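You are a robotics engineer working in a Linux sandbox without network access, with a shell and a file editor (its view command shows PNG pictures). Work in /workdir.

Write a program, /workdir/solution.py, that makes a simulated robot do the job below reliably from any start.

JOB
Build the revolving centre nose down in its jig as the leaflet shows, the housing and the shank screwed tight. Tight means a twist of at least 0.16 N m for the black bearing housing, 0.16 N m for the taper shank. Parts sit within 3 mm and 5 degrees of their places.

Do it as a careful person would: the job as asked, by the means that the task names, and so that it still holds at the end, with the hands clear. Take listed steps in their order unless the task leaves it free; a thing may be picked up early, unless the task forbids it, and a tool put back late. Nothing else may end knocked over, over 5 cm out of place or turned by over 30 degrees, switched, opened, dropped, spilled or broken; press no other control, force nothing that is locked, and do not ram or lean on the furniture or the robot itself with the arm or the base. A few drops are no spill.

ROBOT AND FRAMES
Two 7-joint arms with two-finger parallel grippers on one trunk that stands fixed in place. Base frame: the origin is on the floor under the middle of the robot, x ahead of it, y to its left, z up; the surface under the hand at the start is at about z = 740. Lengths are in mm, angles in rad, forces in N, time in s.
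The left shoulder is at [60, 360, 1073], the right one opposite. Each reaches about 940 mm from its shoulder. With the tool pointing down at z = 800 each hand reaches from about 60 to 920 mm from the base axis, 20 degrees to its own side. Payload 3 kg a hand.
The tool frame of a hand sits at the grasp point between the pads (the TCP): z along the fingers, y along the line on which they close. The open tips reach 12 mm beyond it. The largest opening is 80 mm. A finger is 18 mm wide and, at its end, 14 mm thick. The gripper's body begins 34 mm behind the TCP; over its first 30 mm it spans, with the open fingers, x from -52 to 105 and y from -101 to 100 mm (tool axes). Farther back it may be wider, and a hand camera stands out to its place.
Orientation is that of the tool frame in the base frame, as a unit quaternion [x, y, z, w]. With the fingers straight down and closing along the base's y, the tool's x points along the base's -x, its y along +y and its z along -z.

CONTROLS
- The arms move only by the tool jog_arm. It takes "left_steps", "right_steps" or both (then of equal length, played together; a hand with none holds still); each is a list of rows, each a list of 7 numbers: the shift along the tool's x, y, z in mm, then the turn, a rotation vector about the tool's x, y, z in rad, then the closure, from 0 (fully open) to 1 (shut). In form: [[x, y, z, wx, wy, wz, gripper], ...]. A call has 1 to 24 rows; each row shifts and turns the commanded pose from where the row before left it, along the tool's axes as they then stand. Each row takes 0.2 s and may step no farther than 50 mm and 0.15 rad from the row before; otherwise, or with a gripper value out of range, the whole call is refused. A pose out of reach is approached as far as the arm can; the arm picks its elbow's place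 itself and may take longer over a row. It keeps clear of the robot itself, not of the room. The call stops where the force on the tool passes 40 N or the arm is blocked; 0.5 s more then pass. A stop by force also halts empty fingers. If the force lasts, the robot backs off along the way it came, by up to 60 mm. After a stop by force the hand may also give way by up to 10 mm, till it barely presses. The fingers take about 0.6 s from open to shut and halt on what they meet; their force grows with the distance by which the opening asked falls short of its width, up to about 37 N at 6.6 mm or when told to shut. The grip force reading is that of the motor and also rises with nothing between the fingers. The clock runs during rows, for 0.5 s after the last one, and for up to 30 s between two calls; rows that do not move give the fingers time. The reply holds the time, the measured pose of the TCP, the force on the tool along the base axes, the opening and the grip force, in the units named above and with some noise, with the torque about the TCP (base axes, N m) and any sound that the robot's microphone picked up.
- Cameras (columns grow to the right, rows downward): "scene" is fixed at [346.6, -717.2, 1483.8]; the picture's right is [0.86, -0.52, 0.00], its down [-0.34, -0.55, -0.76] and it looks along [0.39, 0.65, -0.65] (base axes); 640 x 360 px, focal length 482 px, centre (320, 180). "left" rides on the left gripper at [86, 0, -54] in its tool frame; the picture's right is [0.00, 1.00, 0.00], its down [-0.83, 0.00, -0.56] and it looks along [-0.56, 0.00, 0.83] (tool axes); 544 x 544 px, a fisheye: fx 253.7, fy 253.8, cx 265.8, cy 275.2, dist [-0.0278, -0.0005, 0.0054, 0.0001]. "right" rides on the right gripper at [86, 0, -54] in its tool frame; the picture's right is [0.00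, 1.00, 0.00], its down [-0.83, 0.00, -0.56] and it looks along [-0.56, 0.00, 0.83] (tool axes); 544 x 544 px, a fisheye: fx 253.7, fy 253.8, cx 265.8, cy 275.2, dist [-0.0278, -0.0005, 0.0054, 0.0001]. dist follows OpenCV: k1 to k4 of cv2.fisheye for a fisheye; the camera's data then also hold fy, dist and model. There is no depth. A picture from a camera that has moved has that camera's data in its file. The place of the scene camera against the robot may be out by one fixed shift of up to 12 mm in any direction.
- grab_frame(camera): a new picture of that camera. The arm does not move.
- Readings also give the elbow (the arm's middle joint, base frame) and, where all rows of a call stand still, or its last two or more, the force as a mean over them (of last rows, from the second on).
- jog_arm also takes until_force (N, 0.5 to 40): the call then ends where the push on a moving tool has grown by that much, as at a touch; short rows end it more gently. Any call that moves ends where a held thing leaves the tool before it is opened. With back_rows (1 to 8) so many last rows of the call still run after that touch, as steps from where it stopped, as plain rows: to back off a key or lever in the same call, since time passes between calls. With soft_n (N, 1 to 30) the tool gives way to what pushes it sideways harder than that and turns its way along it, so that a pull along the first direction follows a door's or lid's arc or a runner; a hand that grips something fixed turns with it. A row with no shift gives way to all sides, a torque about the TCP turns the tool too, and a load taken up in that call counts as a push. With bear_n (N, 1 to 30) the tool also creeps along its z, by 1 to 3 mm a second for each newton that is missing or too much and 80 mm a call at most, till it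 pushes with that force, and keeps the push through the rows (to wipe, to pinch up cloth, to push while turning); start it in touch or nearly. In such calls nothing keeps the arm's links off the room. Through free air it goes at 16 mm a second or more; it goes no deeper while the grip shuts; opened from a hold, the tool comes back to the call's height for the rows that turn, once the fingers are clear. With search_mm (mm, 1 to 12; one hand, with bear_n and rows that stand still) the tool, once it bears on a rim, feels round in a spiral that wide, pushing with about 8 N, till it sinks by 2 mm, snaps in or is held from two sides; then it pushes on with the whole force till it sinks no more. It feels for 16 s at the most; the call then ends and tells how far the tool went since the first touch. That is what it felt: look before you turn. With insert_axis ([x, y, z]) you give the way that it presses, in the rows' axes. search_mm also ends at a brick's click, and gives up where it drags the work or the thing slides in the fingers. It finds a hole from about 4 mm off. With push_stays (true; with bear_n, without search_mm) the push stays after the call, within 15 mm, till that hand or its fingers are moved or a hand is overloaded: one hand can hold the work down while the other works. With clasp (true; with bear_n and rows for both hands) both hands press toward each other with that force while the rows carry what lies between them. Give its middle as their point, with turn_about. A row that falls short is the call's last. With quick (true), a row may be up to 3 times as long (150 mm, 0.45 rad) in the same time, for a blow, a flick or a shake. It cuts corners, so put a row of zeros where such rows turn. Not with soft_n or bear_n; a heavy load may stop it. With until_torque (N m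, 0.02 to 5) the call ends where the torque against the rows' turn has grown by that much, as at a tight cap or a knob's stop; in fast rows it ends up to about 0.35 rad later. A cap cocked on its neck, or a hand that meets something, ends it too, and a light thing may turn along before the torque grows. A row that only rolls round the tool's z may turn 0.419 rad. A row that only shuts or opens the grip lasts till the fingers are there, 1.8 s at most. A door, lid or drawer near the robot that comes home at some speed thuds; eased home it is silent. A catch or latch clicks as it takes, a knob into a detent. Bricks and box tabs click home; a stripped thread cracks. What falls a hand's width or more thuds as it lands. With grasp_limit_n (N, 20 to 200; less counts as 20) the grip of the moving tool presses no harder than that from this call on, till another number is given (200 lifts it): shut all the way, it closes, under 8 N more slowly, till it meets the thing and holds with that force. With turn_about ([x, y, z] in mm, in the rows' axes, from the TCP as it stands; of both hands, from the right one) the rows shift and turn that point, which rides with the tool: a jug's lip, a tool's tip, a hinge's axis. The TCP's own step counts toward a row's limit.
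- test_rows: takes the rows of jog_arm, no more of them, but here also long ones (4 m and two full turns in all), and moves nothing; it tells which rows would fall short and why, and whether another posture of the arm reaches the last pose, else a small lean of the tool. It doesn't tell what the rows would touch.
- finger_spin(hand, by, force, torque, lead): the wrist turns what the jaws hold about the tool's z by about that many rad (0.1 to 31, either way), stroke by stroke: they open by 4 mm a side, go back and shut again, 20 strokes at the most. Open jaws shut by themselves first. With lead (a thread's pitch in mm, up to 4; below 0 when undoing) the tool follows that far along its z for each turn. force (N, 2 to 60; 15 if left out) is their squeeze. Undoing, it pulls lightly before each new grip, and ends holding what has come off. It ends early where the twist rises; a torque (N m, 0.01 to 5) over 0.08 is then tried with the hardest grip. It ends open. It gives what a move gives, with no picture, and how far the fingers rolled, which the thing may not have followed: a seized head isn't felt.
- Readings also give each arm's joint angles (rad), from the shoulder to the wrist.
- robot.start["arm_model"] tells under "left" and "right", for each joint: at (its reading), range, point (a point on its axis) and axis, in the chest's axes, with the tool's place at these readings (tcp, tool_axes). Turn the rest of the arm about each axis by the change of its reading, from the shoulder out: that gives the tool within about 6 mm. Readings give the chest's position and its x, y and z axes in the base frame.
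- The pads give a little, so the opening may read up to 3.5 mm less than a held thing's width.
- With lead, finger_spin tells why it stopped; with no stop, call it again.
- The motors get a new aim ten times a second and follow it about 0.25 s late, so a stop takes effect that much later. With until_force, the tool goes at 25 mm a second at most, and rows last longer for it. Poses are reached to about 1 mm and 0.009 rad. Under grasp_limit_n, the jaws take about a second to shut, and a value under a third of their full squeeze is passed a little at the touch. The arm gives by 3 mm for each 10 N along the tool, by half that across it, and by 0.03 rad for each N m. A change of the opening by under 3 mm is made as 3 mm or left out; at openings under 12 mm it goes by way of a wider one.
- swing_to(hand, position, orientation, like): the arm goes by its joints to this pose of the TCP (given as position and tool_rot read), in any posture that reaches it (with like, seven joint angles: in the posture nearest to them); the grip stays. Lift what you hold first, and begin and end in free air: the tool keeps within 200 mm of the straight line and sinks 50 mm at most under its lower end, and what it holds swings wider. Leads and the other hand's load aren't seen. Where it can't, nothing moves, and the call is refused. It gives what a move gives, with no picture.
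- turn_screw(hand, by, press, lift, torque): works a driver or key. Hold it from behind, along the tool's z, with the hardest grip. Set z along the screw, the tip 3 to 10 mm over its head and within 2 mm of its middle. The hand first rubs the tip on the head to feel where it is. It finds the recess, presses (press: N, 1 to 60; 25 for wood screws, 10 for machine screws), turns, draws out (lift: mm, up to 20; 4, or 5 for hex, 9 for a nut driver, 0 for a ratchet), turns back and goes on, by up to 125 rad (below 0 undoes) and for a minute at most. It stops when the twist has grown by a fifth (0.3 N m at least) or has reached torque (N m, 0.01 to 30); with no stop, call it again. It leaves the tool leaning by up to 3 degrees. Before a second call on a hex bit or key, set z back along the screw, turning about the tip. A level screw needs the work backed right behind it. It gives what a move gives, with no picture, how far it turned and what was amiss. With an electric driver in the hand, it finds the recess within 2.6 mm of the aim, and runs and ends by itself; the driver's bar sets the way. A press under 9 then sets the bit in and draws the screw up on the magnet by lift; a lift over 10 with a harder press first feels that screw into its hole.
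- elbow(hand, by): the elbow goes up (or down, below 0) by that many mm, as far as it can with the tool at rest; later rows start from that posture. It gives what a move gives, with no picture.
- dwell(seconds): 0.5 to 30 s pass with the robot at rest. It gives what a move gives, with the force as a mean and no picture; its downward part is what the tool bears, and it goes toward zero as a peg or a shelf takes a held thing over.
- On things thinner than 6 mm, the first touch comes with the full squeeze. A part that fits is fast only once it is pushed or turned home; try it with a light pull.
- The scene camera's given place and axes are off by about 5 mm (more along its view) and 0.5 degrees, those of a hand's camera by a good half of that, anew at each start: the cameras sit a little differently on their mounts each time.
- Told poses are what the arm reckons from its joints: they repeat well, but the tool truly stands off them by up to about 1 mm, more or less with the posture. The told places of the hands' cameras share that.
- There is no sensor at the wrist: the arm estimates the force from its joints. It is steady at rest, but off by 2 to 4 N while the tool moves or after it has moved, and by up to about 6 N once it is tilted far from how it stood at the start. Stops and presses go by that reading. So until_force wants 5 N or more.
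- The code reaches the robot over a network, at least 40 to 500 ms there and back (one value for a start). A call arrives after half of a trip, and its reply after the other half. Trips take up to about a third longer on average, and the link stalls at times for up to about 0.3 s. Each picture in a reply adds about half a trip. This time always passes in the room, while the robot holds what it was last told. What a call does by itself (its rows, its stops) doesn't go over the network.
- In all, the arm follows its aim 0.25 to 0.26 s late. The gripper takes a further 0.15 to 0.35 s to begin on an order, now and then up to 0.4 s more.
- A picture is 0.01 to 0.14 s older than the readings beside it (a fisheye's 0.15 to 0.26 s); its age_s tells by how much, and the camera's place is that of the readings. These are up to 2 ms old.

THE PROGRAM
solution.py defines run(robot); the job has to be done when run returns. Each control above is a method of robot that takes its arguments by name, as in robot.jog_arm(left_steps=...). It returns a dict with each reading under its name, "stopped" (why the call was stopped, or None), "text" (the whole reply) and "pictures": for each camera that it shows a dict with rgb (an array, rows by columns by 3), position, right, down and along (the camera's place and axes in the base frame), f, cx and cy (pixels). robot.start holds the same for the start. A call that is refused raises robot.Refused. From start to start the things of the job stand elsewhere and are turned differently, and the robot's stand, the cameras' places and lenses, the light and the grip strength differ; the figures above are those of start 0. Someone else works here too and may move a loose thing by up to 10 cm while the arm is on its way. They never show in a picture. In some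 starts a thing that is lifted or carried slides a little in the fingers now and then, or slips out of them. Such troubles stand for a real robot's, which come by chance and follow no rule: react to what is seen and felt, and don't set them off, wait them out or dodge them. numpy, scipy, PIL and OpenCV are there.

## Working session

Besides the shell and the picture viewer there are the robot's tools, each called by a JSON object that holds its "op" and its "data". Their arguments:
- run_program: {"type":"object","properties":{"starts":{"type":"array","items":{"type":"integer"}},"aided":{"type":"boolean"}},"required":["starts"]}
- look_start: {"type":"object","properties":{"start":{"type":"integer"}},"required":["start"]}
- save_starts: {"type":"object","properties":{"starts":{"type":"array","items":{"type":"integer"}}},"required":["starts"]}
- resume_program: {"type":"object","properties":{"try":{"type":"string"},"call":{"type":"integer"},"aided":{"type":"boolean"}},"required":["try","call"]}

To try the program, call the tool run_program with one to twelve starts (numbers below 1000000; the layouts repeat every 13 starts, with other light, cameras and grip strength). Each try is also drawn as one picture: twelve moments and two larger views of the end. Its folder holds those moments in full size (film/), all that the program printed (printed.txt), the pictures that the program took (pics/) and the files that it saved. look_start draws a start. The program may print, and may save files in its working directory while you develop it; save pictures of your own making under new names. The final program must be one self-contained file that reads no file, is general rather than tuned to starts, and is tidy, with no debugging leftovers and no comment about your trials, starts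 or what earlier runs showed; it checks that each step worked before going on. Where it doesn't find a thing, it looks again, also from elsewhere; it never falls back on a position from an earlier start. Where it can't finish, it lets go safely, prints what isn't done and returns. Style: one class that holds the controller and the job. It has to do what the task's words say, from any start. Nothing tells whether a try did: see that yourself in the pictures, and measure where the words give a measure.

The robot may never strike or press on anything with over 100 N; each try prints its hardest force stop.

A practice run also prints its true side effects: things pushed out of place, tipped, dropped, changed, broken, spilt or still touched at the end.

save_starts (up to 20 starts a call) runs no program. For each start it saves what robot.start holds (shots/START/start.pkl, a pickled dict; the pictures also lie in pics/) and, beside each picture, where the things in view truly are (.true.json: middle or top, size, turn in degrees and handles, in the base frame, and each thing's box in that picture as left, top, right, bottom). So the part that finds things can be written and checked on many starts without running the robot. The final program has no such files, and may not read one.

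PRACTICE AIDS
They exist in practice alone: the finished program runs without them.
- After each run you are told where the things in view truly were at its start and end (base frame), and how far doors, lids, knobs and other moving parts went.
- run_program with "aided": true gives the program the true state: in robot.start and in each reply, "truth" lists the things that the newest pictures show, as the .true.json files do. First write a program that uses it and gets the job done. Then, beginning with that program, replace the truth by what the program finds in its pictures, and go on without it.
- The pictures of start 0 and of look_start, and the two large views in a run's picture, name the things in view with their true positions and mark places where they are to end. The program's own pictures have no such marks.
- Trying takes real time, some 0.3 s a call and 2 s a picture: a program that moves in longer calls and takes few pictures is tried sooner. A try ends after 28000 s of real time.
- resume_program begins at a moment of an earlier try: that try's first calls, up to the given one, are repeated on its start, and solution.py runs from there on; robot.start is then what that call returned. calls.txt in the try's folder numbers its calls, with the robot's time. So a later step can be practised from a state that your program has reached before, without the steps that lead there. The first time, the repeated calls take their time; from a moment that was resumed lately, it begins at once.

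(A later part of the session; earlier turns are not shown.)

{"op": "run_program", "data": {"starts": [21,22,23,24,26,28], "aided": true}}

```text
start 21: the program ran to its end; ended at 2146 s after 654 calls; force stops 0; side effects: none; picture: runs/020_start21/film.png
truly, at the start (base frame, mm): bronze nose ring middle [675.0, -81.0, 751.0], turned -76.0 degrees; pointed spindle middle [640.0, 27.0, 756.0], turned -93.0 degrees; large ball bearing middle [676.0, 167.0, 745.0], turned 40.0 degrees; bronze spacer middle [630.0, 234.0, 745.0], turned 96.0 degrees; black thrust washer middle [805.0, 290.0, 762.0], turned -90.0 degrees; ball cage middle [805.0, 220.0, 762.0], turned -90.0 degrees; black thrust washer middle [805.0, 150.0, 762.0], turned -90.0 degrees; small ball bearing middle [915.0, 349.0, 744.0], turned 127.0 degrees; black bearing housing middle [882.0, -336.0, 764.0], turned 22.0 degrees; taper shank middle [644.0, -212.0, 751.0], turned -83.0 degrees
truly, at the end (base frame, mm): bronze nose ring middle [770.0, -10.0, 787.0], turned -91.0 degrees; black bearing housing middle [770.0, -10.0, 826.0], turned -60.0 degrees; taper shank middle [760.0, -345.0, 789.0], turned -101.0 degrees
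[89 d3] the fingers did not close on the spacer
[317 d9] the shank is not where it was seen
[347 d9] there is no way to take the shank from where it lay
[380 d9] there is no way to take the shank from where it lay
[412 d9] there is no way to take the shank from where it lay
[438 d9] there is no way to take the shank from where it lay
[466 d9] there is no way to take the shank from where it lay
[508 d9] there is no way to take the shank from where it lay
[532 d9] there is no way to take the shank from where it lay
[556 d9] the shank is not where it was seen
[580 d9] there is no way to take the shank from where it lay
[606 d9] there is no way to take the shank from where it lay
[650 d9] there is no way to take the shank from where it lay
not fitted: shank
done 9 calls 654 real 3718s

start 22: the program ran to its end; ended at 883 s after 316 calls; force stops 0; side effects: none; picture: runs/020_start22/film.png
truly, at the start (base frame, mm): bronze nose ring middle [633.0, 77.0, 751.0], turned -28.0 degrees; pointed spindle middle [876.0, -353.0, 756.0], turned -153.0 degrees; large ball bearing middle [837.0, -55.0, 745.0], turned -65.0 degrees; bronze spacer middle [714.0, 359.0, 745.0], turned 121.0 degrees; black thrust washer middle [805.0, 290.0, 762.0], turned -90.0 degrees; ball cage middle [803.0, 219.0, 762.0], turned -88.0 degrees; black thrust washer middle [805.0, 150.0, 762.0], turned -90.0 degrees; small ball bearing middle [633.0, -64.0, 744.0], turned 117.0 degrees; black bearing housing middle [791.0, -140.0, 764.0], turned 89.0 degrees; taper shank middle [602.0, -241.0, 751.0], turned 46.0 degrees
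truly, at the end (base frame, mm): bronze nose ring middle [770.0, -11.0, 787.0], turned -92.0 degrees; pointed spindle middle [770.0, -10.0, 799.0], turned -171.0 degrees; large ball bearing middle [770.0, -10.0, 807.0], turned -107.0 degrees; bronze spacer middle [770.0, -11.0, 818.0], turned 111.0 degrees; black thrust washer middle [770.0, -10.0, 834.0], turned -112.0 degrees; ball cage middle [770.0, -11.0, 829.0], turned -99.0 degrees; black thrust washer middle [770.0, -11.0, 825.0], turned -99.0 degrees; small ball bearing middle [770.0, -10.0, 840.0], turned 112.0 degrees; black bearing housing middle [770.0, -11.0, 826.0], turned -54.0 degrees; taper shank middle [770.0, -11.0, 894.0], turned -69.0 degrees
the centre is built; the housing and the shank are tight
done 10 calls 316 real 1703s

start 23: the program ran to its end; ended at 936 s after 345 calls; force stops 0; side effects: none; picture: runs/020_start23/film.png
truly, at the start (base frame, mm): bronze nose ring middle [828.0, -230.0, 751.0], turned 84.0 degrees; pointed spindle middle [884.0, -107.0, 756.0], turned 57.0 degrees; large ball bearing middle [604.0, -122.0, 745.0], turned -53.0 degrees; bronze spacer middle [710.0, 254.0, 745.0], turned 177.0 degrees; black thrust washer middle [805.0, 190.0, 762.0], turned -90.0 degrees; ball cage middle [803.0, 144.0, 750.0], turned -95.0 degrees; black thrust washer middle [805.0, 50.0, 762.0], turned -90.0 degrees; small ball bearing middle [746.0, 22.0, 744.0], turned 59.0 degrees; black bearing housing middle [674.0, 108.0, 764.0], turned 104.0 degrees; taper shank middle [880.0, -346.0, 751.0], turned -25.0 degrees
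truly, at the end (base frame, mm): bronze nose ring middle [770.0, -110.0, 787.0], turned 89.0 degrees; pointed spindle middle [770.0, -110.0, 799.0], turned 154.0 degrees; large ball bearing middle [770.0, -110.0, 807.0], turned -65.0 degrees; bronze spacer middle [770.0, -110.0, 818.0], turned 59.0 degrees; black thrust washer middle [770.0, -110.0, 825.0], turned -152.0 degrees; ball cage middle [770.0, -110.0, 829.0], turned -178.0 degrees; black thrust washer middle [770.0, -110.0, 834.0], turned -122.0 degrees; small ball bearing middle [770.0, -110.0, 840.0], turned 36.0 degrees; black bearing housing middle [770.0, -110.0, 826.0], turned 50.0 degrees; taper shank middle [770.0, -110.0, 894.0], turned -41.0 degrees
[101 d3] the spacer is not where it was seen
the centre is built; the housing and the shank are tight
done 10 calls 345 real 1394s

start 24: the program ran to its end; ended at 933 s after 340 calls; force stops 0; side effects: none; picture: runs/020_start24/film.png
truly, at the start (base frame, mm): bronze nose ring middle [629.0, -171.0, 751.0], turned 68.0 degrees; pointed spindle middle [653.0, -543.0, 756.0], turned 107.0 degrees; large ball bearing middle [728.0, 153.0, 745.0], turned -9.0 degrees; bronze spacer middle [589.0, 49.0, 745.0], turned -94.0 degrees; black thrust washer middle [805.0, 190.0, 762.0], turned -90.0 degrees; ball cage middle [804.0, 144.0, 750.0], turned -92.0 degrees; black thrust washer middle [805.0, 50.0, 762.0], turned -90.0 degrees; small ball bearing middle [873.0, 82.0, 744.0], turned 55.0 degrees; black bearing housing middle [891.0, -293.0, 764.0], turned 81.0 degrees; taper shank middle [585.0, -370.0, 751.0], turned -104.0 degrees
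truly, at the end (base frame, mm): bronze nose ring middle [770.0, -110.0, 787.0], turned 89.0 degrees; pointed spindle middle [770.0, -110.0, 799.0], turned -156.0 degrees; large ball bearing middle [770.0, -110.0, 807.0], turned -75.0 degrees; black thrust washer middle [770.0, -110.0, 825.0], turned -144.0 degrees; ball cage middle [770.0, -110.0, 829.0], turned -170.0 degrees; black thrust washer middle [770.0, -110.0, 834.0], turned -118.0 degrees; small ball bearing middle [770.0, -110.0, 840.0], turned 52.0 degrees; black bearing housing middle [770.0, -110.0, 826.0], turned -51.0 degrees; taper shank middle [770.0, -110.0, 894.0], turned -66.0 degrees
[23 d0] the nose ring is not where it was seen
the centre is built; the housing and the shank are tight
done 10 calls 340 real 1482s

start 26: the program ran to its end; ended at 1183 s after 461 calls; force stops 0; side effects: none; picture: runs/020_start26/film.png
truly, at the start (base frame, mm): bronze nose ring middle [605.0, 270.0, 751.0], turned -101.0 degrees; pointed spindle middle [860.0, -156.0, 756.0], turned -170.0 degrees; large ball bearing middle [852.0, -56.0, 745.0], turned 168.0 degrees; bronze spacer middle [738.0, 92.0, 745.0], turned 121.0 degrees; black thrust washer middle [805.0, 190.0, 762.0], turned -90.0 degrees; ball cage middle [811.0, 94.0, 750.0], turned -86.0 degrees; black thrust washer middle [805.0, 50.0, 762.0], turned -90.0 degrees; small ball bearing middle [840.0, 291.0, 744.0], turned -153.0 degrees; black bearing housing middle [778.0, -275.0, 764.0], turned -147.0 degrees; taper shank middle [840.0, -412.0, 751.0], turned 62.0 degrees
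truly, at the end (base frame, mm): bronze nose ring middle [770.0, -111.0, 787.0], turned -91.0 degrees; pointed spindle middle [770.0, -110.0, 799.0], turned 0.0 degrees; large ball bearing middle [770.0, -110.0, 807.0], turned 115.0 degrees; bronze spacer middle [770.0, -110.0, 818.0], turned 72.0 degrees; black thrust washer middle [770.0, -110.0, 825.0], turned -150.0 degrees; ball cage middle [770.0, -110.0, 829.0], turned -66.0 degrees; black thrust washer middle [770.0, -110.0, 834.0], turned -119.0 degrees; small ball bearing middle [770.0, -110.0, 840.0], turned 147.0 degrees; black bearing housing middle [770.0, -111.0, 826.0], turned -79.0 degrees; taper shank middle [770.0, -111.0, 894.0], turned -66.0 degrees
[82 d2] the large bearing is not where it was seen
[251 d8] the fingers met something on their way to the housing
[276 d8] the fingers met something on their way to the housing
[299 d8] the fingers met something on their way to the housing
[326 d8] the fingers met something on their way to the housing
the centre is built; the housing and the shank are tight
done 10 calls 461 real 1623s

start 28: the program ran to its end; ended at 1802 s after 566 calls; force stops 0; side effects: none; picture: runs/020_start28/film.png
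truly, at the start (base frame, mm): bronze nose ring middle [848.0, 385.0, 751.0], turned -170.0 degrees; pointed spindle middle [644.0, -8.0, 756.0], turned 74.0 degrees; large ball bearing middle [717.0, 394.0, 745.0], turned 30.0 degrees; bronze spacer middle [747.0, 119.0, 745.0], turned -85.0 degrees; black thrust washer middle [805.0, 290.0, 762.0], turned -90.0 degrees; ball cage middle [800.0, 199.0, 756.0], turned -84.0 degrees; black thrust washer middle [805.0, 150.0, 762.0], turned -90.0 degrees; small ball bearing middle [864.0, 241.0, 744.0], turned 98.0 degrees; black bearing housing middle [645.0, -138.0, 764.0], turned -108.0 degrees; taper shank middle [856.0, -126.0, 751.0], turned 111.0 degrees
truly, at the end (base frame, mm): bronze nose ring middle [770.0, -11.0, 787.0], turned 90.0 degrees; black bearing housing middle [770.0, -11.0, 826.0], turned -64.0 degrees; taper shank middle [768.0, -338.0, 798.0], turned -80.0 degrees
[310 d9] the shank is not where it was seen
[375 d9] there is no way to take the shank from where it lay
[443 d9] there is no way to take the shank from where it lay
[502 d9] not found: shank
[564 d9] not found: shank
not fitted: shank
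done 9 calls 566 real 2791s
```

```bash
cd /workdir; grep -n "state.*done=9" runs/020_start21/log.txt | head -3; awk '/done=9/{f=1} f' runs/020_start21/log.txt | head -90 | cut -c1-220
```

```text
456:## state276 done=9
490:## state296 done=9
521:## state313 done=9
## state276 done=9
    277 R 14  t680 [828.5, -305.4, 851.3] 0d F [0.2, 0.3, 1.0] gap 80.0 0.0   
    278 look right
    279 R 5  t682 [760.0, -306.2, 851.9] 0d F [0.1, 1.6, 1.2] gap 80.0 0.0   
    280 look right
  fit#46 block [ 759.91 -305.64  765.48] d [-0.02  0.09 -0.52] tilt 0.0 score 0.82 
 > inspect
    281 R 15  t686 [654.9, -287.1, 799.2] 1d F [0.2, 0.4, 0.8] gap 31.3 0.0   
    282 look right
    283 R 5  t688 [645.4, -218.2, 799.3] 1d F [0.1, 1.6, 0.1] gap 31.3 0.0   
    284 look right
  fit#47 shank [ 644.26 -211.53  751.2 ] d [-0.34  0.81  0.  ] tilt 88.6 score 0.55 true [644.0, -212.0, 751.0] tilt 91 yaw -83.0
  fit#48 shank [ 644.34 -211.72  751.05] d [ 0.08 -0.18 -0.15] tilt 88.6 score 0.55 true [644.0, -212.0, 751.0] tilt 91 yaw -83.0
  plan 0.9s right 1>1 w22 cost 0.4 final False
 > pick
    286 R 4  t690 [644.7, -217.4, 799.2] 2d F [0.1, 0.8, 0.3] gap 31.3 0.0   
    287 R 10 {'until_force': 8} t693 [645.3, -216.7, 754.2] 1d F [0.8, 1.7, 1.3] gap 31.3 0.1   
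    288 R 2  t694 [645.4, -216.8, 754.0] 1d F [1.3, 1.4, 1.5] gap 21.5 38.0   
    289 R 4  t695 [645.4, -217.4, 797.8] 1d F [0.0, 0.6, -0.7] gap 21.5 37.6   
 > put
    290 R 24  t700 [683.5, -158.7, 782.5] 1d F [0.3, 0.6, -1.4] gap 21.5 37.6   
    291 R 1  t701 [683.6, -158.6, 782.7] 1d F [0.3, 0.7, -1.4] gap 21.5 38.5   
 > lower
 > aim
    292 look right
  <expect [ 685.   -164.36  779.73]
  fit#49 shank [ 685.01 -164.36  780.04] d [0.   0.   0.31] tilt 88.6 score 0.47 true [684.0, -163.0, 780.0] tilt 91 yaw 104.0
  fit#50 shank [ 685.   -164.37  780.03] d [-0.06  0.39  2.54] tilt 88.6 score 0.47 true [684.0, -163.0, 780.0] tilt 91 yaw 104.0
    293 R 2  t702 [683.5, -158.2, 773.1] 1d F [1.1, 1.1, 1.1] gap 21.5 37.9   
    294 R 6 {'until_force': 7} t704 [683.9, -158.2, 753.9] 1d F [1.1, 1.4, 1.4] gap 21.2 38.0 STOP row 6: TOUCH  
 > let_go
    295 R 2  t706 [683.9, -158.1, 753.8] 1d F [0.5, 1.4, 2.0] gap 31.3 0.1   
    296 R 4  t707 [683.3, -158.2, 798.5] 1d F [0.3, 1.8, -0.5] gap 31.3 0.0   
 < put False
## state296 done=9
 > inspect
    297 R 11  t710 [627.9, -114.0, 801.9] 47d F [0.5, 0.4, 3.0] gap 31.3 0.0   
    298 look right
    299 R 6  t712 [682.7, -156.3, 800.2] 47d F [0.8, 1.4, 1.8] gap 31.3 0.1   
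    300 look right
  fit#51 shank [ 682.45 -163.64  750.8 ] d [-1.55  0.36 -0.4 ] tilt 88.6 score 0.67 true [682.0, -163.0, 751.0] tilt 91 yaw -179.0
  fit#52 shank [ 682.38 -163.65  750.83] d [-0.07 -0.01  0.02] tilt 88.6 score 0.67 true [682.0, -163.0, 751.0] tilt 91 yaw -179.0
  plan 0.4s right 46>45 w22 cost 3.5 final False
 > pick
    302 R 4  t714 [681.5, -155.8, 801.9] 46d F [0.9, 0.8, 2.6] gap 31.3 0.0   
    303 R 10 {'until_force': 8} t716 [681.7, -156.1, 755.7] 46d F [1.1, -0.1, 3.7] gap 31.3 0.0   
    304 R 2  t718 [681.9, -156.1, 755.9] 46d F [1.8, 0.1, 3.9] gap 21.2 37.6   
    305 R 4  t719 [681.7, -156.7, 800.5] 46d F [1.4, -0.4, 0.2] gap 21.2 37.9   
 > put
    306 R 18  t723 [760.3, -349.4, 822.2] 45d F [0.8, 0.5, -1.3] gap 21.2 38.1   
 > lower
 > aim
    307 look right
  <expect [ 760.67 -344.46  814.58]
  fit#53 shank [ 760.67 -348.85  815.67] d [ 0.   -4.4   1.09] tilt 0.8 score 0.51 true [760.0, -344.0, 815.0] tilt 0 yaw -101.0
  fit#54 shank [ 760.67 -349.74  815.98] d [ 0.   -6.73  0.38] tilt 3.8 score 0.53 true [760.0, -344.0, 815.0] tilt 0 yaw -101.0
  !! grip changed [ 2.35 -0.02 -3.87] [0.   0.47 0.  ]
    308 R 3  t725 [760.1, -346.2, 812.7] 45d F [0.7, 0.6, -1.5] gap 21.2 38.1   
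    309 R 6 {'until_force': 7} t726 [760.2, -346.1, 805.3] 45d F [1.1, 0.4, 1.0] gap 21.2 37.8 STOP row 4: TOUCH  
    310 R 2 {'bear_n': 9, 'search_mm': 4, 'insert_axis': [0.71, -0.0, 0.7]} t734 [759.6, -350.8, 795.0] 46d F [1.4, 0.2, 0.6] gap 21.2 37.9 STOP row 2: it sank and bears again, or is held from two sides  the right tool w
    311 R 2 {'until_force': 7} t736 [759.6, -350.6, 794.8] 46d F [1.5, 1.3, 0.2] gap 21.2 38.4 STOP row 2: TOUCH  
 > let_go
    312 R 2  t737 [759.6, -350.6, 794.8] 46d F [1.3, 0.5, 0.6] gap 31.3 0.1   
    313 R 3  t738 [759.9, -351.1, 840.3] 45d F [0.9, 0.4, -2.1] gap 31.3 0.1   
 < put False
## state313 done=9
 > inspect
    314 R 12  t741 [804.4, -290.5, 862.8] 0d F [0.8, 1.3, 0.5] gap 31.3 0.1   
    315 look right
    316 R 6  t743 [759.9, -344.7, 863.9] 0d F [0.0, 1.1, 0.3] gap 31.3 0.1   
    317 look right
  fit#55 shank [ 760.3  -345.63  787.98] d [ 0.38 -0.99 36.78] tilt 0.0 score 0.30 true [760.0, -345.0, 789.0] tilt 0 yaw -101.0
  fit#56 shank [ 760.32 -345.66  788.06] d [ 0.02 -0.02  0.08] tilt 0.0 score 0.30 true [760.0, -345.0, 789.0] tilt 0 yaw -101.0
  !! trouble the shank is not where it was seen
 > recover
 > let_go
    318 R 2  t745 [760.0, -344.6, 863.8] 0d F [-0.1, 1.0, 0.4] gap 35.4 0.0   
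    319 R 3  t746 [760.3, -345.5, 909.2] 0d F [0.1, 1.1, -0.6] gap 35.4 0.1   
## state319 done=9
 > survey
    320 R 2  t748 [760.6, -344.7, 908.8] 0d F [0.7, 1.0, 0.5] gap 80.0 0.0   
    321 R 11  t750 [660.6, -560.9, 959.5] 0d F [0.0, 0.9, 0.8] gap 80.0 0.1   
    322 look right
    323 R 9  t753 [659.6, -378.8, 960.4] 0d F [-0.2, 0.9, 1.0] gap 80.0 0.0   
    324 look right
    325 R 9  t756 [660.5, -190.2, 959.8] 0d F [-0.5, 0.5, 1.3] gap 80.0 0.0   
    326 look right
    327 L 2  t757 [639.5, 485.8, 988.4] 0d F [0.6, 0.2, -1.1] gap 80.0 0.1   
    328 R 12  t760 [639.3, -485.6, 989.6] 0d F [0.0, 1.6, 1.2] gap 80.0 0.0   
    329 L 7  t762 [659.9, 380.1, 960.0] 0d F [-1.8, 0.2, -0.1] gap 80.0 0.0   
```

View /workdir/runs/020_start21/film.png

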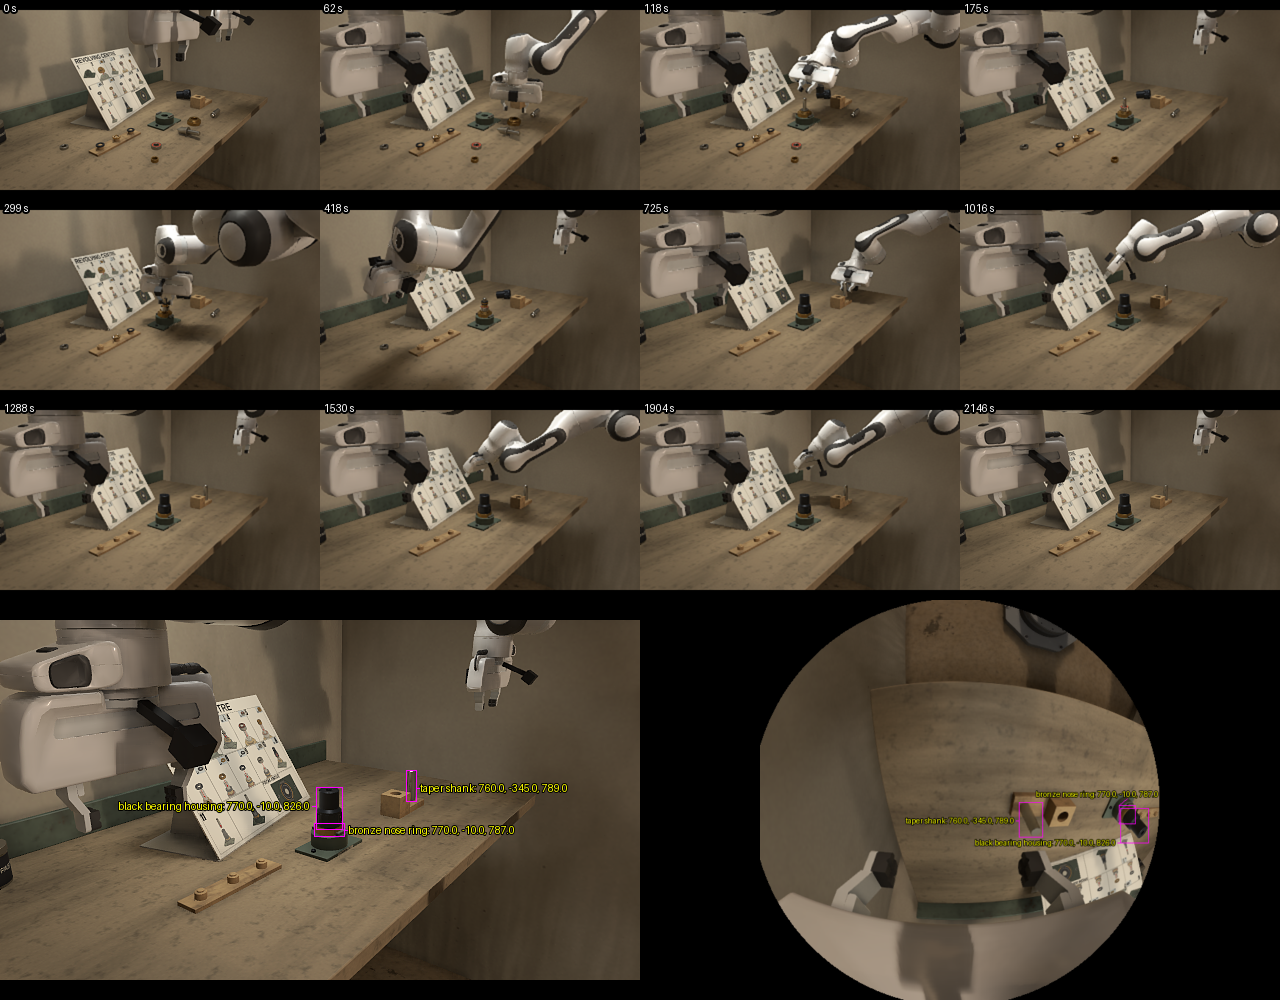

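```bash
cd /workdir && awk '/done=9/{f=1} f' runs/020_start28/log.txt | sed -n 36,80p | cut -c1-250; for r in runs/017_* runs/019_* runs/020_*; do echo $r $(grep -E "fit#.*shank.*tilt 0 yaw" $r/log.txt | sed 's/.*score \([0-9.]*\).*true .*, \([0-9.]*\)\].*/\1@\2/' | head -8 | tr '\n' ' '); done
```

```text
    272 R 11  t733 [626.0, -114.2, 802.9] 46d F [-1.9, -4.0, -1.4] gap 31.2 0.1   
    273 look right
    274 R 5  t736 [681.4, -157.0, 802.5] 46d F [-1.4, -0.2, -3.5] gap 31.2 0.1   
    275 look right
  fit#47 shank [ 682.1 -163.7  750.8] d [-1.9  0.3 -0.4] tilt 88.6 score 0.53 true [682.0, -164.0, 751.0] tilt 91 yaw 51.0
  fit#48 shank [ 682.07 -163.71  750.82] d [-0.03 -0.    0.01] tilt 88.6 score 0.53 true [682.0, -164.0, 751.0] tilt 91 yaw 51.0
  plan 0.6s right 46>45 w22 cost 3.6 final False
 > pick
    277 R 4  t739 [679.2, -156.5, 802.4] 46d F [-0.7, -2.4, -2.3] gap 31.2 0.1   
    278 R 10 {'until_force': 8} t742 [680.6, -155.7, 756.7] 46d F [-1.6, -2.5, -1.2] gap 31.2 0.1   
    279 R 2  t743 [680.8, -155.7, 757.1] 46d F [-0.3, -2.3, -0.8] gap 21.4 26.9   
    280 R 3  t744 [678.8, -156.4, 801.6] 46d F [-0.2, -3.1, -5.4] gap 21.4 26.8   
 > put
    281 R 18  t749 [758.9, -350.5, 823.3] 45d F [1.7, 0.7, -1.0] gap 21.4 26.7   
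 > lower
 > aim
    282 look right
  <expect [ 759.97 -344.2   815.33]
  fit#49 shank [ 759.69 -349.94  816.18] d [-0.28 -5.73  0.85] tilt 0.2 score 0.49 true [759.0, -344.0, 815.0] tilt 0 yaw -88.0
  fit#50 shank [ 760.4  -335.72  812.04] d [ 0.37  6.95 -4.87] tilt 10.9 score 0.38 true [759.0, -344.0, 815.0] tilt 0 yaw -88.0
  !! grip changed [ 3.46  0.03 -4.66] [ 0.   -0.05 -0.  ]
    283 R 3  t751 [758.7, -345.3, 813.2] 45d F [0.8, 0.4, -1.5] gap 21.4 27.0   
    284 R 6 {'until_force': 7} t752 [759.1, -345.7, 806.7] 45d F [2.2, 2.9, 2.0] gap 21.4 26.9 STOP row 4: TOUCH  
    285 R 2 {'bear_n': 9, 'search_mm': 4, 'insert_axis': [0.71, 0.0, 0.71]} t770 [763.9, -346.2, 805.0] 45d F [-0.1, 4.3, 3.8] gap 21.4 26.8   the right tool went since the first touch: [4.8, -0.2, -1.8]
    286 R 4 {'until_force': 7} t771 [764.6, -346.7, 804.7] 45d F [1.2, 2.5, -0.2] gap 21.4 26.7 STOP row 2: TOUCH  
    287 R 2 {'bear_n': 9, 'search_mm': 4, 'insert_axis': [0.71, 0.0, 0.71]} t788 [767.0, -347.4, 802.5] 45d F [0.7, 3.4, 4.9] gap 21.4 26.4   the right tool went since the first touch: [2.7, -0.5, -2.2]
    288 R 4 {'until_force': 7} t790 [766.9, -347.6, 802.5] 45d F [0.2, 1.7, 1.1] gap 21.4 27.0 STOP row 2: TOUCH  
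    289 R 4  t791 [766.9, -347.7, 821.1] 45d F [1.8, -1.0, -3.0] gap 21.4 26.6   
 > aim
    290 look right
  <expect [ 767.89 -346.92  814.1 ]
  fit#51 shank [ 767.74 -349.53  815.22] d [-0.14 -2.62  1.12] tilt 0.8 score 0.29 true [767.0, -342.0, 817.0] tilt 1 yaw -80.0
  fit#52 shank [ 768.08 -343.47  803.59] d [ 0.11  1.76 -9.68] tilt 15.4 score 0.29 true [767.0, -342.0, 817.0] tilt 1 yaw -80.0
  !! grip changed [ 1.06  0.01 -2.65] [ 0.  -0.6  0. ]
    291 R 3  t793 [759.8, -342.7, 811.7] 45d F [0.6, 0.4, -0.9] gap 21.4 27.4   
    292 R 6 {'until_force': 7} t795 [759.3, -343.3, 802.3] 45d F [1.1, 1.6, -0.8] gap 21.4 27.1 STOP row 5: TOUCH  
    293 R 2 {'bear_n': 9, 'search_mm': 5, 'insert_axis': [0.7, 0.0, 0.72]} t812 [762.3, -338.0, 800.8] 44d F [-2.2, -1.8, 5.4] gap 21.8 27.6   the right tool went since the first touch: [3.5, 5.4, -1.6]
    294 R 3 {'until_force': 7} t813 [762.3, -338.2, 800.8] 44d F [0.9, -1.8, -0.1] gap 21.8 27.0 STOP row 2: TOUCH  
    295 R 4  t815 [763.3, -337.5, 819.3] 44d F [0.5, 1.4, -2.7] gap 21.8 26.7   
 > aim
    296 look right
  <expect [ 764.25 -339.49  813.62]
  fit#53 shank [ 764.2  -340.53  813.81] d [-0.04 -1.04  0.19] tilt 0.7 score 0.33 true [764.0, -332.0, 817.0] tilt 3 yaw -80.0
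  fit#54 shank [ 764.11 -341.65  804.24] d [-0.18 -3.6  -7.37] tilt 8.3 score 0.28 true [764.0, -332.0, 817.0] tilt 3 yaw -80.0
    297 R 2  t817 [760.0, -342.8, 812.4] 45d F [1.8, 2.0, -2.4] gap 21.8 26.9   
runs/017_start1 0.46@789.0 0.46@789.0 0.39@920.0 0.39@920.0
runs/017_start12 0.68@816.0 0.68@816.0 0.54@789.0 0.54@789.0
runs/017_start3 0.45@789.0 0.44@789.0 0.35@919.0 0.35@919.0
runs/017_start4 0.28@789.0 0.28@789.0
runs/017_start6 0.47@814.0 0.47@814.0 0.44@789.0 0.48@789.0 0.27@920.0 0.27@920.0
runs/017_start7 0.60@815.0 0.61@815.0 0.39@789.0 0.38@789.0 0.32@920.0 0.33@920.0
runs/019_start11 0.55@815.0 0.58@815.0 0.29@789.0 0.29@789.0
runs/019_start15
runs/019_start18 0.62@813.0 0.62@813.0 0.37@789.0 0.37@789.0
runs/019_start19 0.48@789.0 0.47@789.0
runs/019_start20
runs/019_start25
runs/019_start8 0.55@814.0 0.48@814.0 0.33@789.0 0.33@789.0 0.32@919.0 0.32@919.0
runs/019_start9
runs/020_start21 0.51@815.0 0.53@815.0 0.30@789.0 0.30@789.0 0.26@789.0 0.26@789.0 0.25@789.0 0.24@789.0
runs/020_start22 0.35@789.0 0.35@789.0
runs/020_start23 0.54@814.0 0.50@814.0 0.41@789.0 0.39@789.0
runs/020_start24 0.36@789.0 0.37@789.0
runs/020_start26 0.29@789.0 0.29@789.0
runs/020_start28 0.49@815.0 0.38@815.0 0.10@798.0 0.10@798.0 0.00@798.0 0.00@798.0 0.25@798.0 0.25@798.0
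```

```bash
cd /workdir && awk '/done=8/{f=1} f' runs/020_start26/log.txt | grep -vE "look|^ > (survey|recover|let_go)" | awk 'NR<=22 || /fit#|plan|STOP|!!/' | head -70 | cut -c1-200
```

```text
## state228 done=8
 > inspect
    229 R 10  t511 [827.3, -244.1, 811.0] 2d F [-1.4, 1.3, -0.3] gap 49.1 0.1   
    231 R 5  t513 [768.1, -281.6, 810.5] 2d F [1.2, 0.2, 0.5] gap 49.1 0.0   
  fit#35 housing [ 778.98 -274.61  763.8 ] d [-0.05  0.06  0.  ] tilt 83.2 score 0.60 true [778.0, -275.0, 764.0] tilt 97 yaw -147.0
  fit#36 housing [ 778.82 -274.57  763.8 ] d [-0.16  0.04  0.  ] tilt 83.2 score 0.60 true [778.0, -275.0, 764.0] tilt 97 yaw -147.0
  plan 4.1s right 2>2 w40 cost 0.5 final False
 > pick
    234 R 4  t519 [768.3, -281.3, 809.9] 1d F [1.5, -0.2, 0.6] gap 49.1 0.1   
    235 R 9 {'until_force': 8} t521 [769.1, -281.5, 765.7] 2d F [-0.6, -0.6, 0.3] gap 49.1 0.1   
    236 R 2  t523 [769.2, -281.3, 765.1] 2d F [-0.1, -0.9, 0.3] gap 39.4 37.5   
    237 R 4  t525 [769.0, -281.0, 809.5] 2d F [-1.3, 1.9, -5.4] gap 39.4 38.3   
 > put
    238 R 18  t529 [684.4, -242.7, 794.6] 2d F [-0.1, 1.1, -3.9] gap 39.4 37.4   
 > lower
 > aim
  <expect [ 684.55 -254.68  792.91]
  fit#37 housing [ 684.55 -254.67  792.92] d [-0.    0.01  0.01] tilt 83.8 score 0.60 true [684.0, -254.0, 793.0] tilt 97 yaw 94.0
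  fit#38 housing [ 684.56 -254.48  793.04] d [ 0.01 -2.27 -4.27] tilt 82.1 score 0.61 true [684.0, -254.0, 793.0] tilt 97 yaw 94.0
    240 R 2  t531 [684.0, -245.5, 784.5] 2d F [-0.4, 0.8, -3.4] gap 39.4 37.7   
    241 R 6 {'until_force': 7} t533 [684.1, -243.8, 765.1] 2d F [-1.5, -0.7, -1.9] gap 39.4 37.6 STOP row 6: TOUCH  
    242 R 2  t534 [683.7, -244.4, 765.4] 2d F [-1.2, -0.6, 1.1] gap 49.4 0.1   
  fit#39 housing [ 682.05 -254.98  763.8 ] d [-1.95  1.02  0.  ] tilt 83.2 score 0.71 true [681.0, -255.0, 764.0] tilt 97 yaw 133.0
  fit#40 housing [ 682.11 -255.04  763.59] d [ 0.05 -0.06 -0.21] tilt 83.2 score 0.71 true [681.0, -255.0, 764.0] tilt 97 yaw 133.0
  plan 1.3s right 52>45 w40 cost 3.7 final False
    251 R 10 {'until_force': 8} t551 [683.5, -240.2, 787.6] 51d F [-1.3, -1.4, -0.6] gap 49.4 0.0 STOP row 7: TOUCH  
  !! trouble the fingers met something on their way to the housing
  fit#41 housing [ 682.16 -254.89  763.8 ] d [-0.27 -0.37  0.  ] tilt 83.2 score 0.73 true [681.0, -255.0, 764.0] tilt 97 yaw 133.0
  fit#42 housing [ 682.2 -255.   763.4] d [ 0.04 -0.11 -0.4 ] tilt 83.2 score 0.73 true [681.0, -255.0, 764.0] tilt 97 yaw 133.0
  fit#43 housing [ 682.26 -255.06  763.2 ] d [ -0.17  -0.54 -12.3 ] tilt 83.2 score 0.72 true [681.0, -255.0, 764.0] tilt 97 yaw 133.0
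  fit#44 housing [ 682.06 -255.01  763.36] d [-0.2   0.05  0.17] tilt 83.1 score 0.73 true [681.0, -255.0, 764.0] tilt 97 yaw 133.0
  fit#45 housing [ 682.01 -254.99  763.44] d [-0.42 -0.47 -0.36] tilt 83.0 score 0.73 true [681.0, -255.0, 764.0] tilt 97 yaw 133.0
  plan 3.2s right 52>45 w40 cost 3.7 final False
    276 R 9 {'until_force': 8} t606 [683.0, -240.7, 791.7] 52d F [-0.8, 0.9, -0.7] gap 48.9 0.2 STOP row 5: TOUCH  
  !! trouble the fingers met something on their way to the housing
  fit#46 housing [ 682.17 -254.88  763.8 ] d [-0.24 -0.12  0.  ] tilt 83.2 score 0.73 true [681.0, -255.0, 764.0] tilt 97 yaw 133.0
  fit#47 housing [ 682.24 -254.97  763.4 ] d [ 0.07 -0.08 -0.4 ] tilt 83.2 score 0.73 true [681.0, -255.0, 764.0] tilt 97 yaw 133.0
  fit#48 housing [ 682.3  -255.01  763.14] d [ -0.11  -0.25 -12.36] tilt 83.3 score 0.72 true [681.0, -255.0, 764.0] tilt 97 yaw 133.0
  fit#49 housing [ 682.18 -254.96  763.28] d [-0.12  0.05  0.14] tilt 83.4 score 0.72 true [681.0, -255.0, 764.0] tilt 97 yaw 133.0
  fit#50 housing [ 682.15 -254.97  763.24] d [-0.27 -0.21 -0.56] tilt 83.4 score 0.73 true [681.0, -255.0, 764.0] tilt 97 yaw 133.0
  plan 3.3s right 52>45 w40 cost 3.7 final False
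    299 R 10 {'until_force': 8} t659 [682.5, -239.8, 787.7] 51d F [-1.9, -2.5, -0.9] gap 48.9 0.0 STOP row 7: TOUCH  
  !! trouble the fingers met something on their way to the housing
  fit#51 housing [ 682.22 -254.91  763.8 ] d [-0.08 -0.42  0.  ] tilt 83.2 score 0.73 true [681.0, -255.0, 764.0] tilt 97 yaw 133.0
  fit#52 housing [ 682.25 -254.98  763.55] d [ 0.03 -0.07 -0.25] tilt 83.2 score 0.73 true [681.0, -255.0, 764.0] tilt 97 yaw 133.0
  fit#53 housing [ 682.29 -255.    763.4 ] d [ -0.02  -0.52 -12.1 ] tilt 83.3 score 0.72 true [681.0, -255.0, 764.0] tilt 97 yaw 133.0
  fit#54 housing [ 682.17 -254.94  763.59] d [-0.12  0.06  0.19] tilt 83.3 score 0.73 true [681.0, -255.0, 764.0] tilt 97 yaw 133.0
  fit#55 housing [ 682.28 -255.    763.41] d [-0.02 -0.51 -0.39] tilt 83.3 score 0.72 true [681.0, -255.0, 764.0] tilt 97 yaw 133.0
  plan 3.1s right 52>45 w40 cost 3.7 final False
    326 R 9 {'until_force': 8} t717 [681.9, -240.1, 790.4] 52d F [-1.8, -0.9, -3.0] gap 48.9 0.0 STOP row 6: TOUCH  
  !! trouble the fingers met something on their way to the housing
  fit#56 housing [ 681.89 -255.07  763.8 ] d [-0.67 -0.65  0.  ] tilt 83.2 score 0.74 true [681.0, -255.0, 764.0] tilt 97 yaw 133.0
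  fit#57 housing [ 682.05 -255.16  763.51] d [ 0.16 -0.09 -0.29] tilt 83.2 score 0.73 true [681.0, -255.0, 764.0] tilt 97 yaw 133.0
  fit#58 housing [ 682.25 -255.27  763.22] d [ -0.31  -0.85 -12.28] tilt 83.0 score 0.72 true [681.0, -255.0, 764.0] tilt 97 yaw 133.0
  fit#59 housing [ 681.95 -255.19  763.48] d [-0.3   0.08  0.26] tilt 82.9 score 0.73 true [681.0, -255.0, 764.0] tilt 97 yaw 133.0
  fit#60 housing [ 682.03 -255.22  763.35] d [-0.54 -0.8  -0.45] tilt 83.0 score 0.73 true [681.0, -255.0, 764.0] tilt 97 yaw 133.0
  plan 3.0s right 52>45 w40 cost 3.7 final False
  fit#61 housing [ 682.98 -265.77  804.74] d [-0.14  0.8  -0.04] tilt 0.2 score 0.56 true [683.0, -267.0, 805.0] tilt 1 yaw -87.0
  fit#62 housing [ 682.99 -265.82  804.77] d [ 0.61 -3.39  0.07] tilt 0.2 score 0.56 true [683.0, -267.0, 805.0] tilt 1 yaw -87.0
    357 R 6 {'until_force': 7} t783 [682.1, -267.5, 789.1] 45d F [1.4, 1.1, -1.7] gap 39.7 37.8 STOP row 6: TOUCH  
  fit#63 housing [ 682.81 -266.94  775.5 ] d [ 0.81 -0.94 11.7 ] tilt 0.0 score 0.77 true [682.0, -267.0, 775.0] tilt 0 yaw -87.0
  fit#64 housing [ 682.84 -266.9   775.17] d [ 0.03  0.05 -0.33] tilt 0.0 score 0.77 true [682.0, -267.0, 775.0] tilt 0 yaw -87.0
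  plan 1.5s right 0>0 w40 cost 0.1 final True
  fit#65 housing [ 771.16 -111.59  899.49] d [ 0.   -0.   -0.18] tilt 0.2 score 0.63 true [770.0, -112.0, 900.0] tilt 0 yaw -78.0
  fit#66 housing [ 771.16 -111.59  899.53] d [-0.    0.   -0.14] tilt 0.2 score 0.63 true [770.0, -112.0, 900.0] tilt 0 yaw -78.0
  fit#67 work [ 770.75 -110.21  794.02] d [0.24 0.54 0.  ] tilt 0.0 score 0.55 
    372 R 15 {'until_force': 7} t810 [771.2, -109.2, 847.2] 0d F [-0.3, -0.7, -2.7] gap 40.0 38.1 STOP row 14: TOUCH  
    378 R finger_spin {'by': 31, 'force': 20, 'torque': 0.6, 'lead': 1.5} t934 [770.6, -110.4, 845.0] 0d F [0.6, 0.6, 0.1] gap 60.8 0.0 STOP the twist at the wrist rose to the torque asked for  finger
    381 R 11 {'until_torque': 0.4} t940 [770.2, -110.2, 845.0] 0d F [0.3, 1.3, -1.0] gap 39.7 38.5 STOP row 6: the torque grew by the amount asked Tz 0.02 
    385 R 11 {'until_torque': 0.4} t945 [770.1, -110.7, 844.9] 0d F [-0.4, 0.5, -1.1] gap 39.7 37.9 STOP row 4: the torque grew by the amount asked Tz 0.09 
```

```bash
cd /workdir && grep -E "^    (24[4-9]|25[0-2]|27[4-6]|29[7-9]|32[4-6]|34[6-9]|35[0-3]) " runs/020_start26/log.txt | cut -c1-200; grep -E "^ *(251|276) " runs/020_start26/calls.txt | cut -c1-600; cat tmp/hold.py; cat tmp/shots.py
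```

```text
    244 R 24  t542 [635.9, -191.0, 809.8] 52d F [0.5, -0.4, -3.1] gap 49.4 0.1   
    245 R 3  t543 [636.2, -191.2, 809.8] 52d F [0.1, -0.4, -3.5] gap 49.4 0.1   
    246 look right
    247 R 6  t545 [683.7, -241.0, 809.2] 52d F [0.8, -1.3, -1.5] gap 49.4 0.1   
    248 look right
    250 R 4  t549 [682.5, -240.2, 809.2] 52d F [0.4, -1.3, -1.4] gap 49.4 0.0   
    251 R 10 {'until_force': 8} t551 [683.5, -240.2, 787.6] 51d F [-1.3, -1.4, -0.6] gap 49.4 0.0 STOP row 7: TOUCH  
    252 R 2  t552 [682.1, -239.7, 788.2] 51d F [-0.5, -2.0, -1.5] gap 53.5 0.1   
    275 R 4  t605 [682.3, -240.2, 808.2] 52d F [-0.2, -0.5, -1.5] gap 48.9 0.0   
    276 R 9 {'until_force': 8} t606 [683.0, -240.7, 791.7] 52d F [-0.8, 0.9, -0.7] gap 48.9 0.2 STOP row 5: TOUCH  
    298 R 4  t657 [682.2, -239.3, 809.1] 52d F [-1.2, -0.8, -1.4] gap 48.9 0.0   
    299 R 10 {'until_force': 8} t659 [682.5, -239.8, 787.7] 51d F [-1.9, -2.5, -0.9] gap 48.9 0.0 STOP row 7: TOUCH  
    325 R 4  t715 [682.1, -240.2, 808.9] 52d F [-0.9, -1.6, -2.7] gap 48.9 0.1   
    326 R 9 {'until_force': 8} t717 [681.9, -240.1, 790.4] 52d F [-1.8, -0.9, -3.0] gap 48.9 0.0 STOP row 6: TOUCH  
    346 look right
    347 R 6  t762 [682.8, -239.6, 809.1] 52d F [-2.3, -2.1, -1.0] gap 48.9 0.1   
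    348 look right
    350 R 4  t769 [682.8, -239.6, 809.1] 52d F [-2.3, -2.1, -0.9] gap 48.9 0.0   
    351 R 10 {'until_force': 8} t772 [681.3, -241.5, 763.2] 52d F [-1.6, 1.0, -2.1] gap 48.9 0.0   
    352 R 2  t774 [681.3, -241.7, 763.2] 52d F [-1.6, 1.2, -2.2] gap 39.7 38.0   
    353 R 4  t775 [681.3, -241.0, 808.5] 52d F [-1.0, 0.2, -7.4] gap 39.7 38.6   
251 551.1 s jog_arm
276 606.3 s jog_arm
import sys,re,numpy as np
np.set_printoptions(precision=1,suppress=True)
num=lambda s:np.array([float(x) for x in re.findall(r'-?\d+\.?\d*',s)])
for r in sys.argv[1:]:
    L=open(f'/workdir/runs/{r}/log.txt').read().splitlines()
    for i,l in enumerate(L):
        if '<expect' in l and 'true' in L[i+1]:
            e=num(l)[:3]; m=re.match(r'\s*fit#\d+ (.*?) \[(.*?)\] d .* score (\S+) true \[(.*?)\] tilt (\d+)',L[i+1])
            print(r,m[1].ljust(13),'true-exp',num(m[4])-e,'tilt',m[5],' fit-exp',num(m[2])-e,m[3])
from off import *
def load_run(run,lo=0,hi=14):
    d=pickle.load(open(f'/workdir/runs/{run}/shots.pkl','rb'))
    st=pickle.load(open('/workdir/shots/1/start.pkl','rb')); v=CentreBuilder(SimpleNamespace(start=st))
    v.mount,v.told_mount=d['mount'],d['told']; W=[]
    for s in d['shots']:
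        if lo<=s['n']<=hi:
            v.state[s['hand']+'_finger_gap']=s['gap']; w=v.make_view(s['hand'],s['picture']); w.n=s['n']; w.truth=s['truth']; W.append(w)
    return v,W
```

```bash
cd /workdir && python3 - <<'E'
import cv2,numpy as np
def crop(r,n):
    im=cv2.imread(f'runs/{r}/fits{n//24}.png'); k=n%24; return im[k//6*200:k//6*200+200,k%6*200:k%6*200+200]
a=np.hstack([crop('020_start21',53),crop('020_start21',56),crop('020_start28',49)])
cv2.imwrite('tmp/a.png',cv2.resize(a,None,fx=2.2,fy=2.2,interpolation=cv2.INTER_CUBIC))
E
```

```text
(no output)
```

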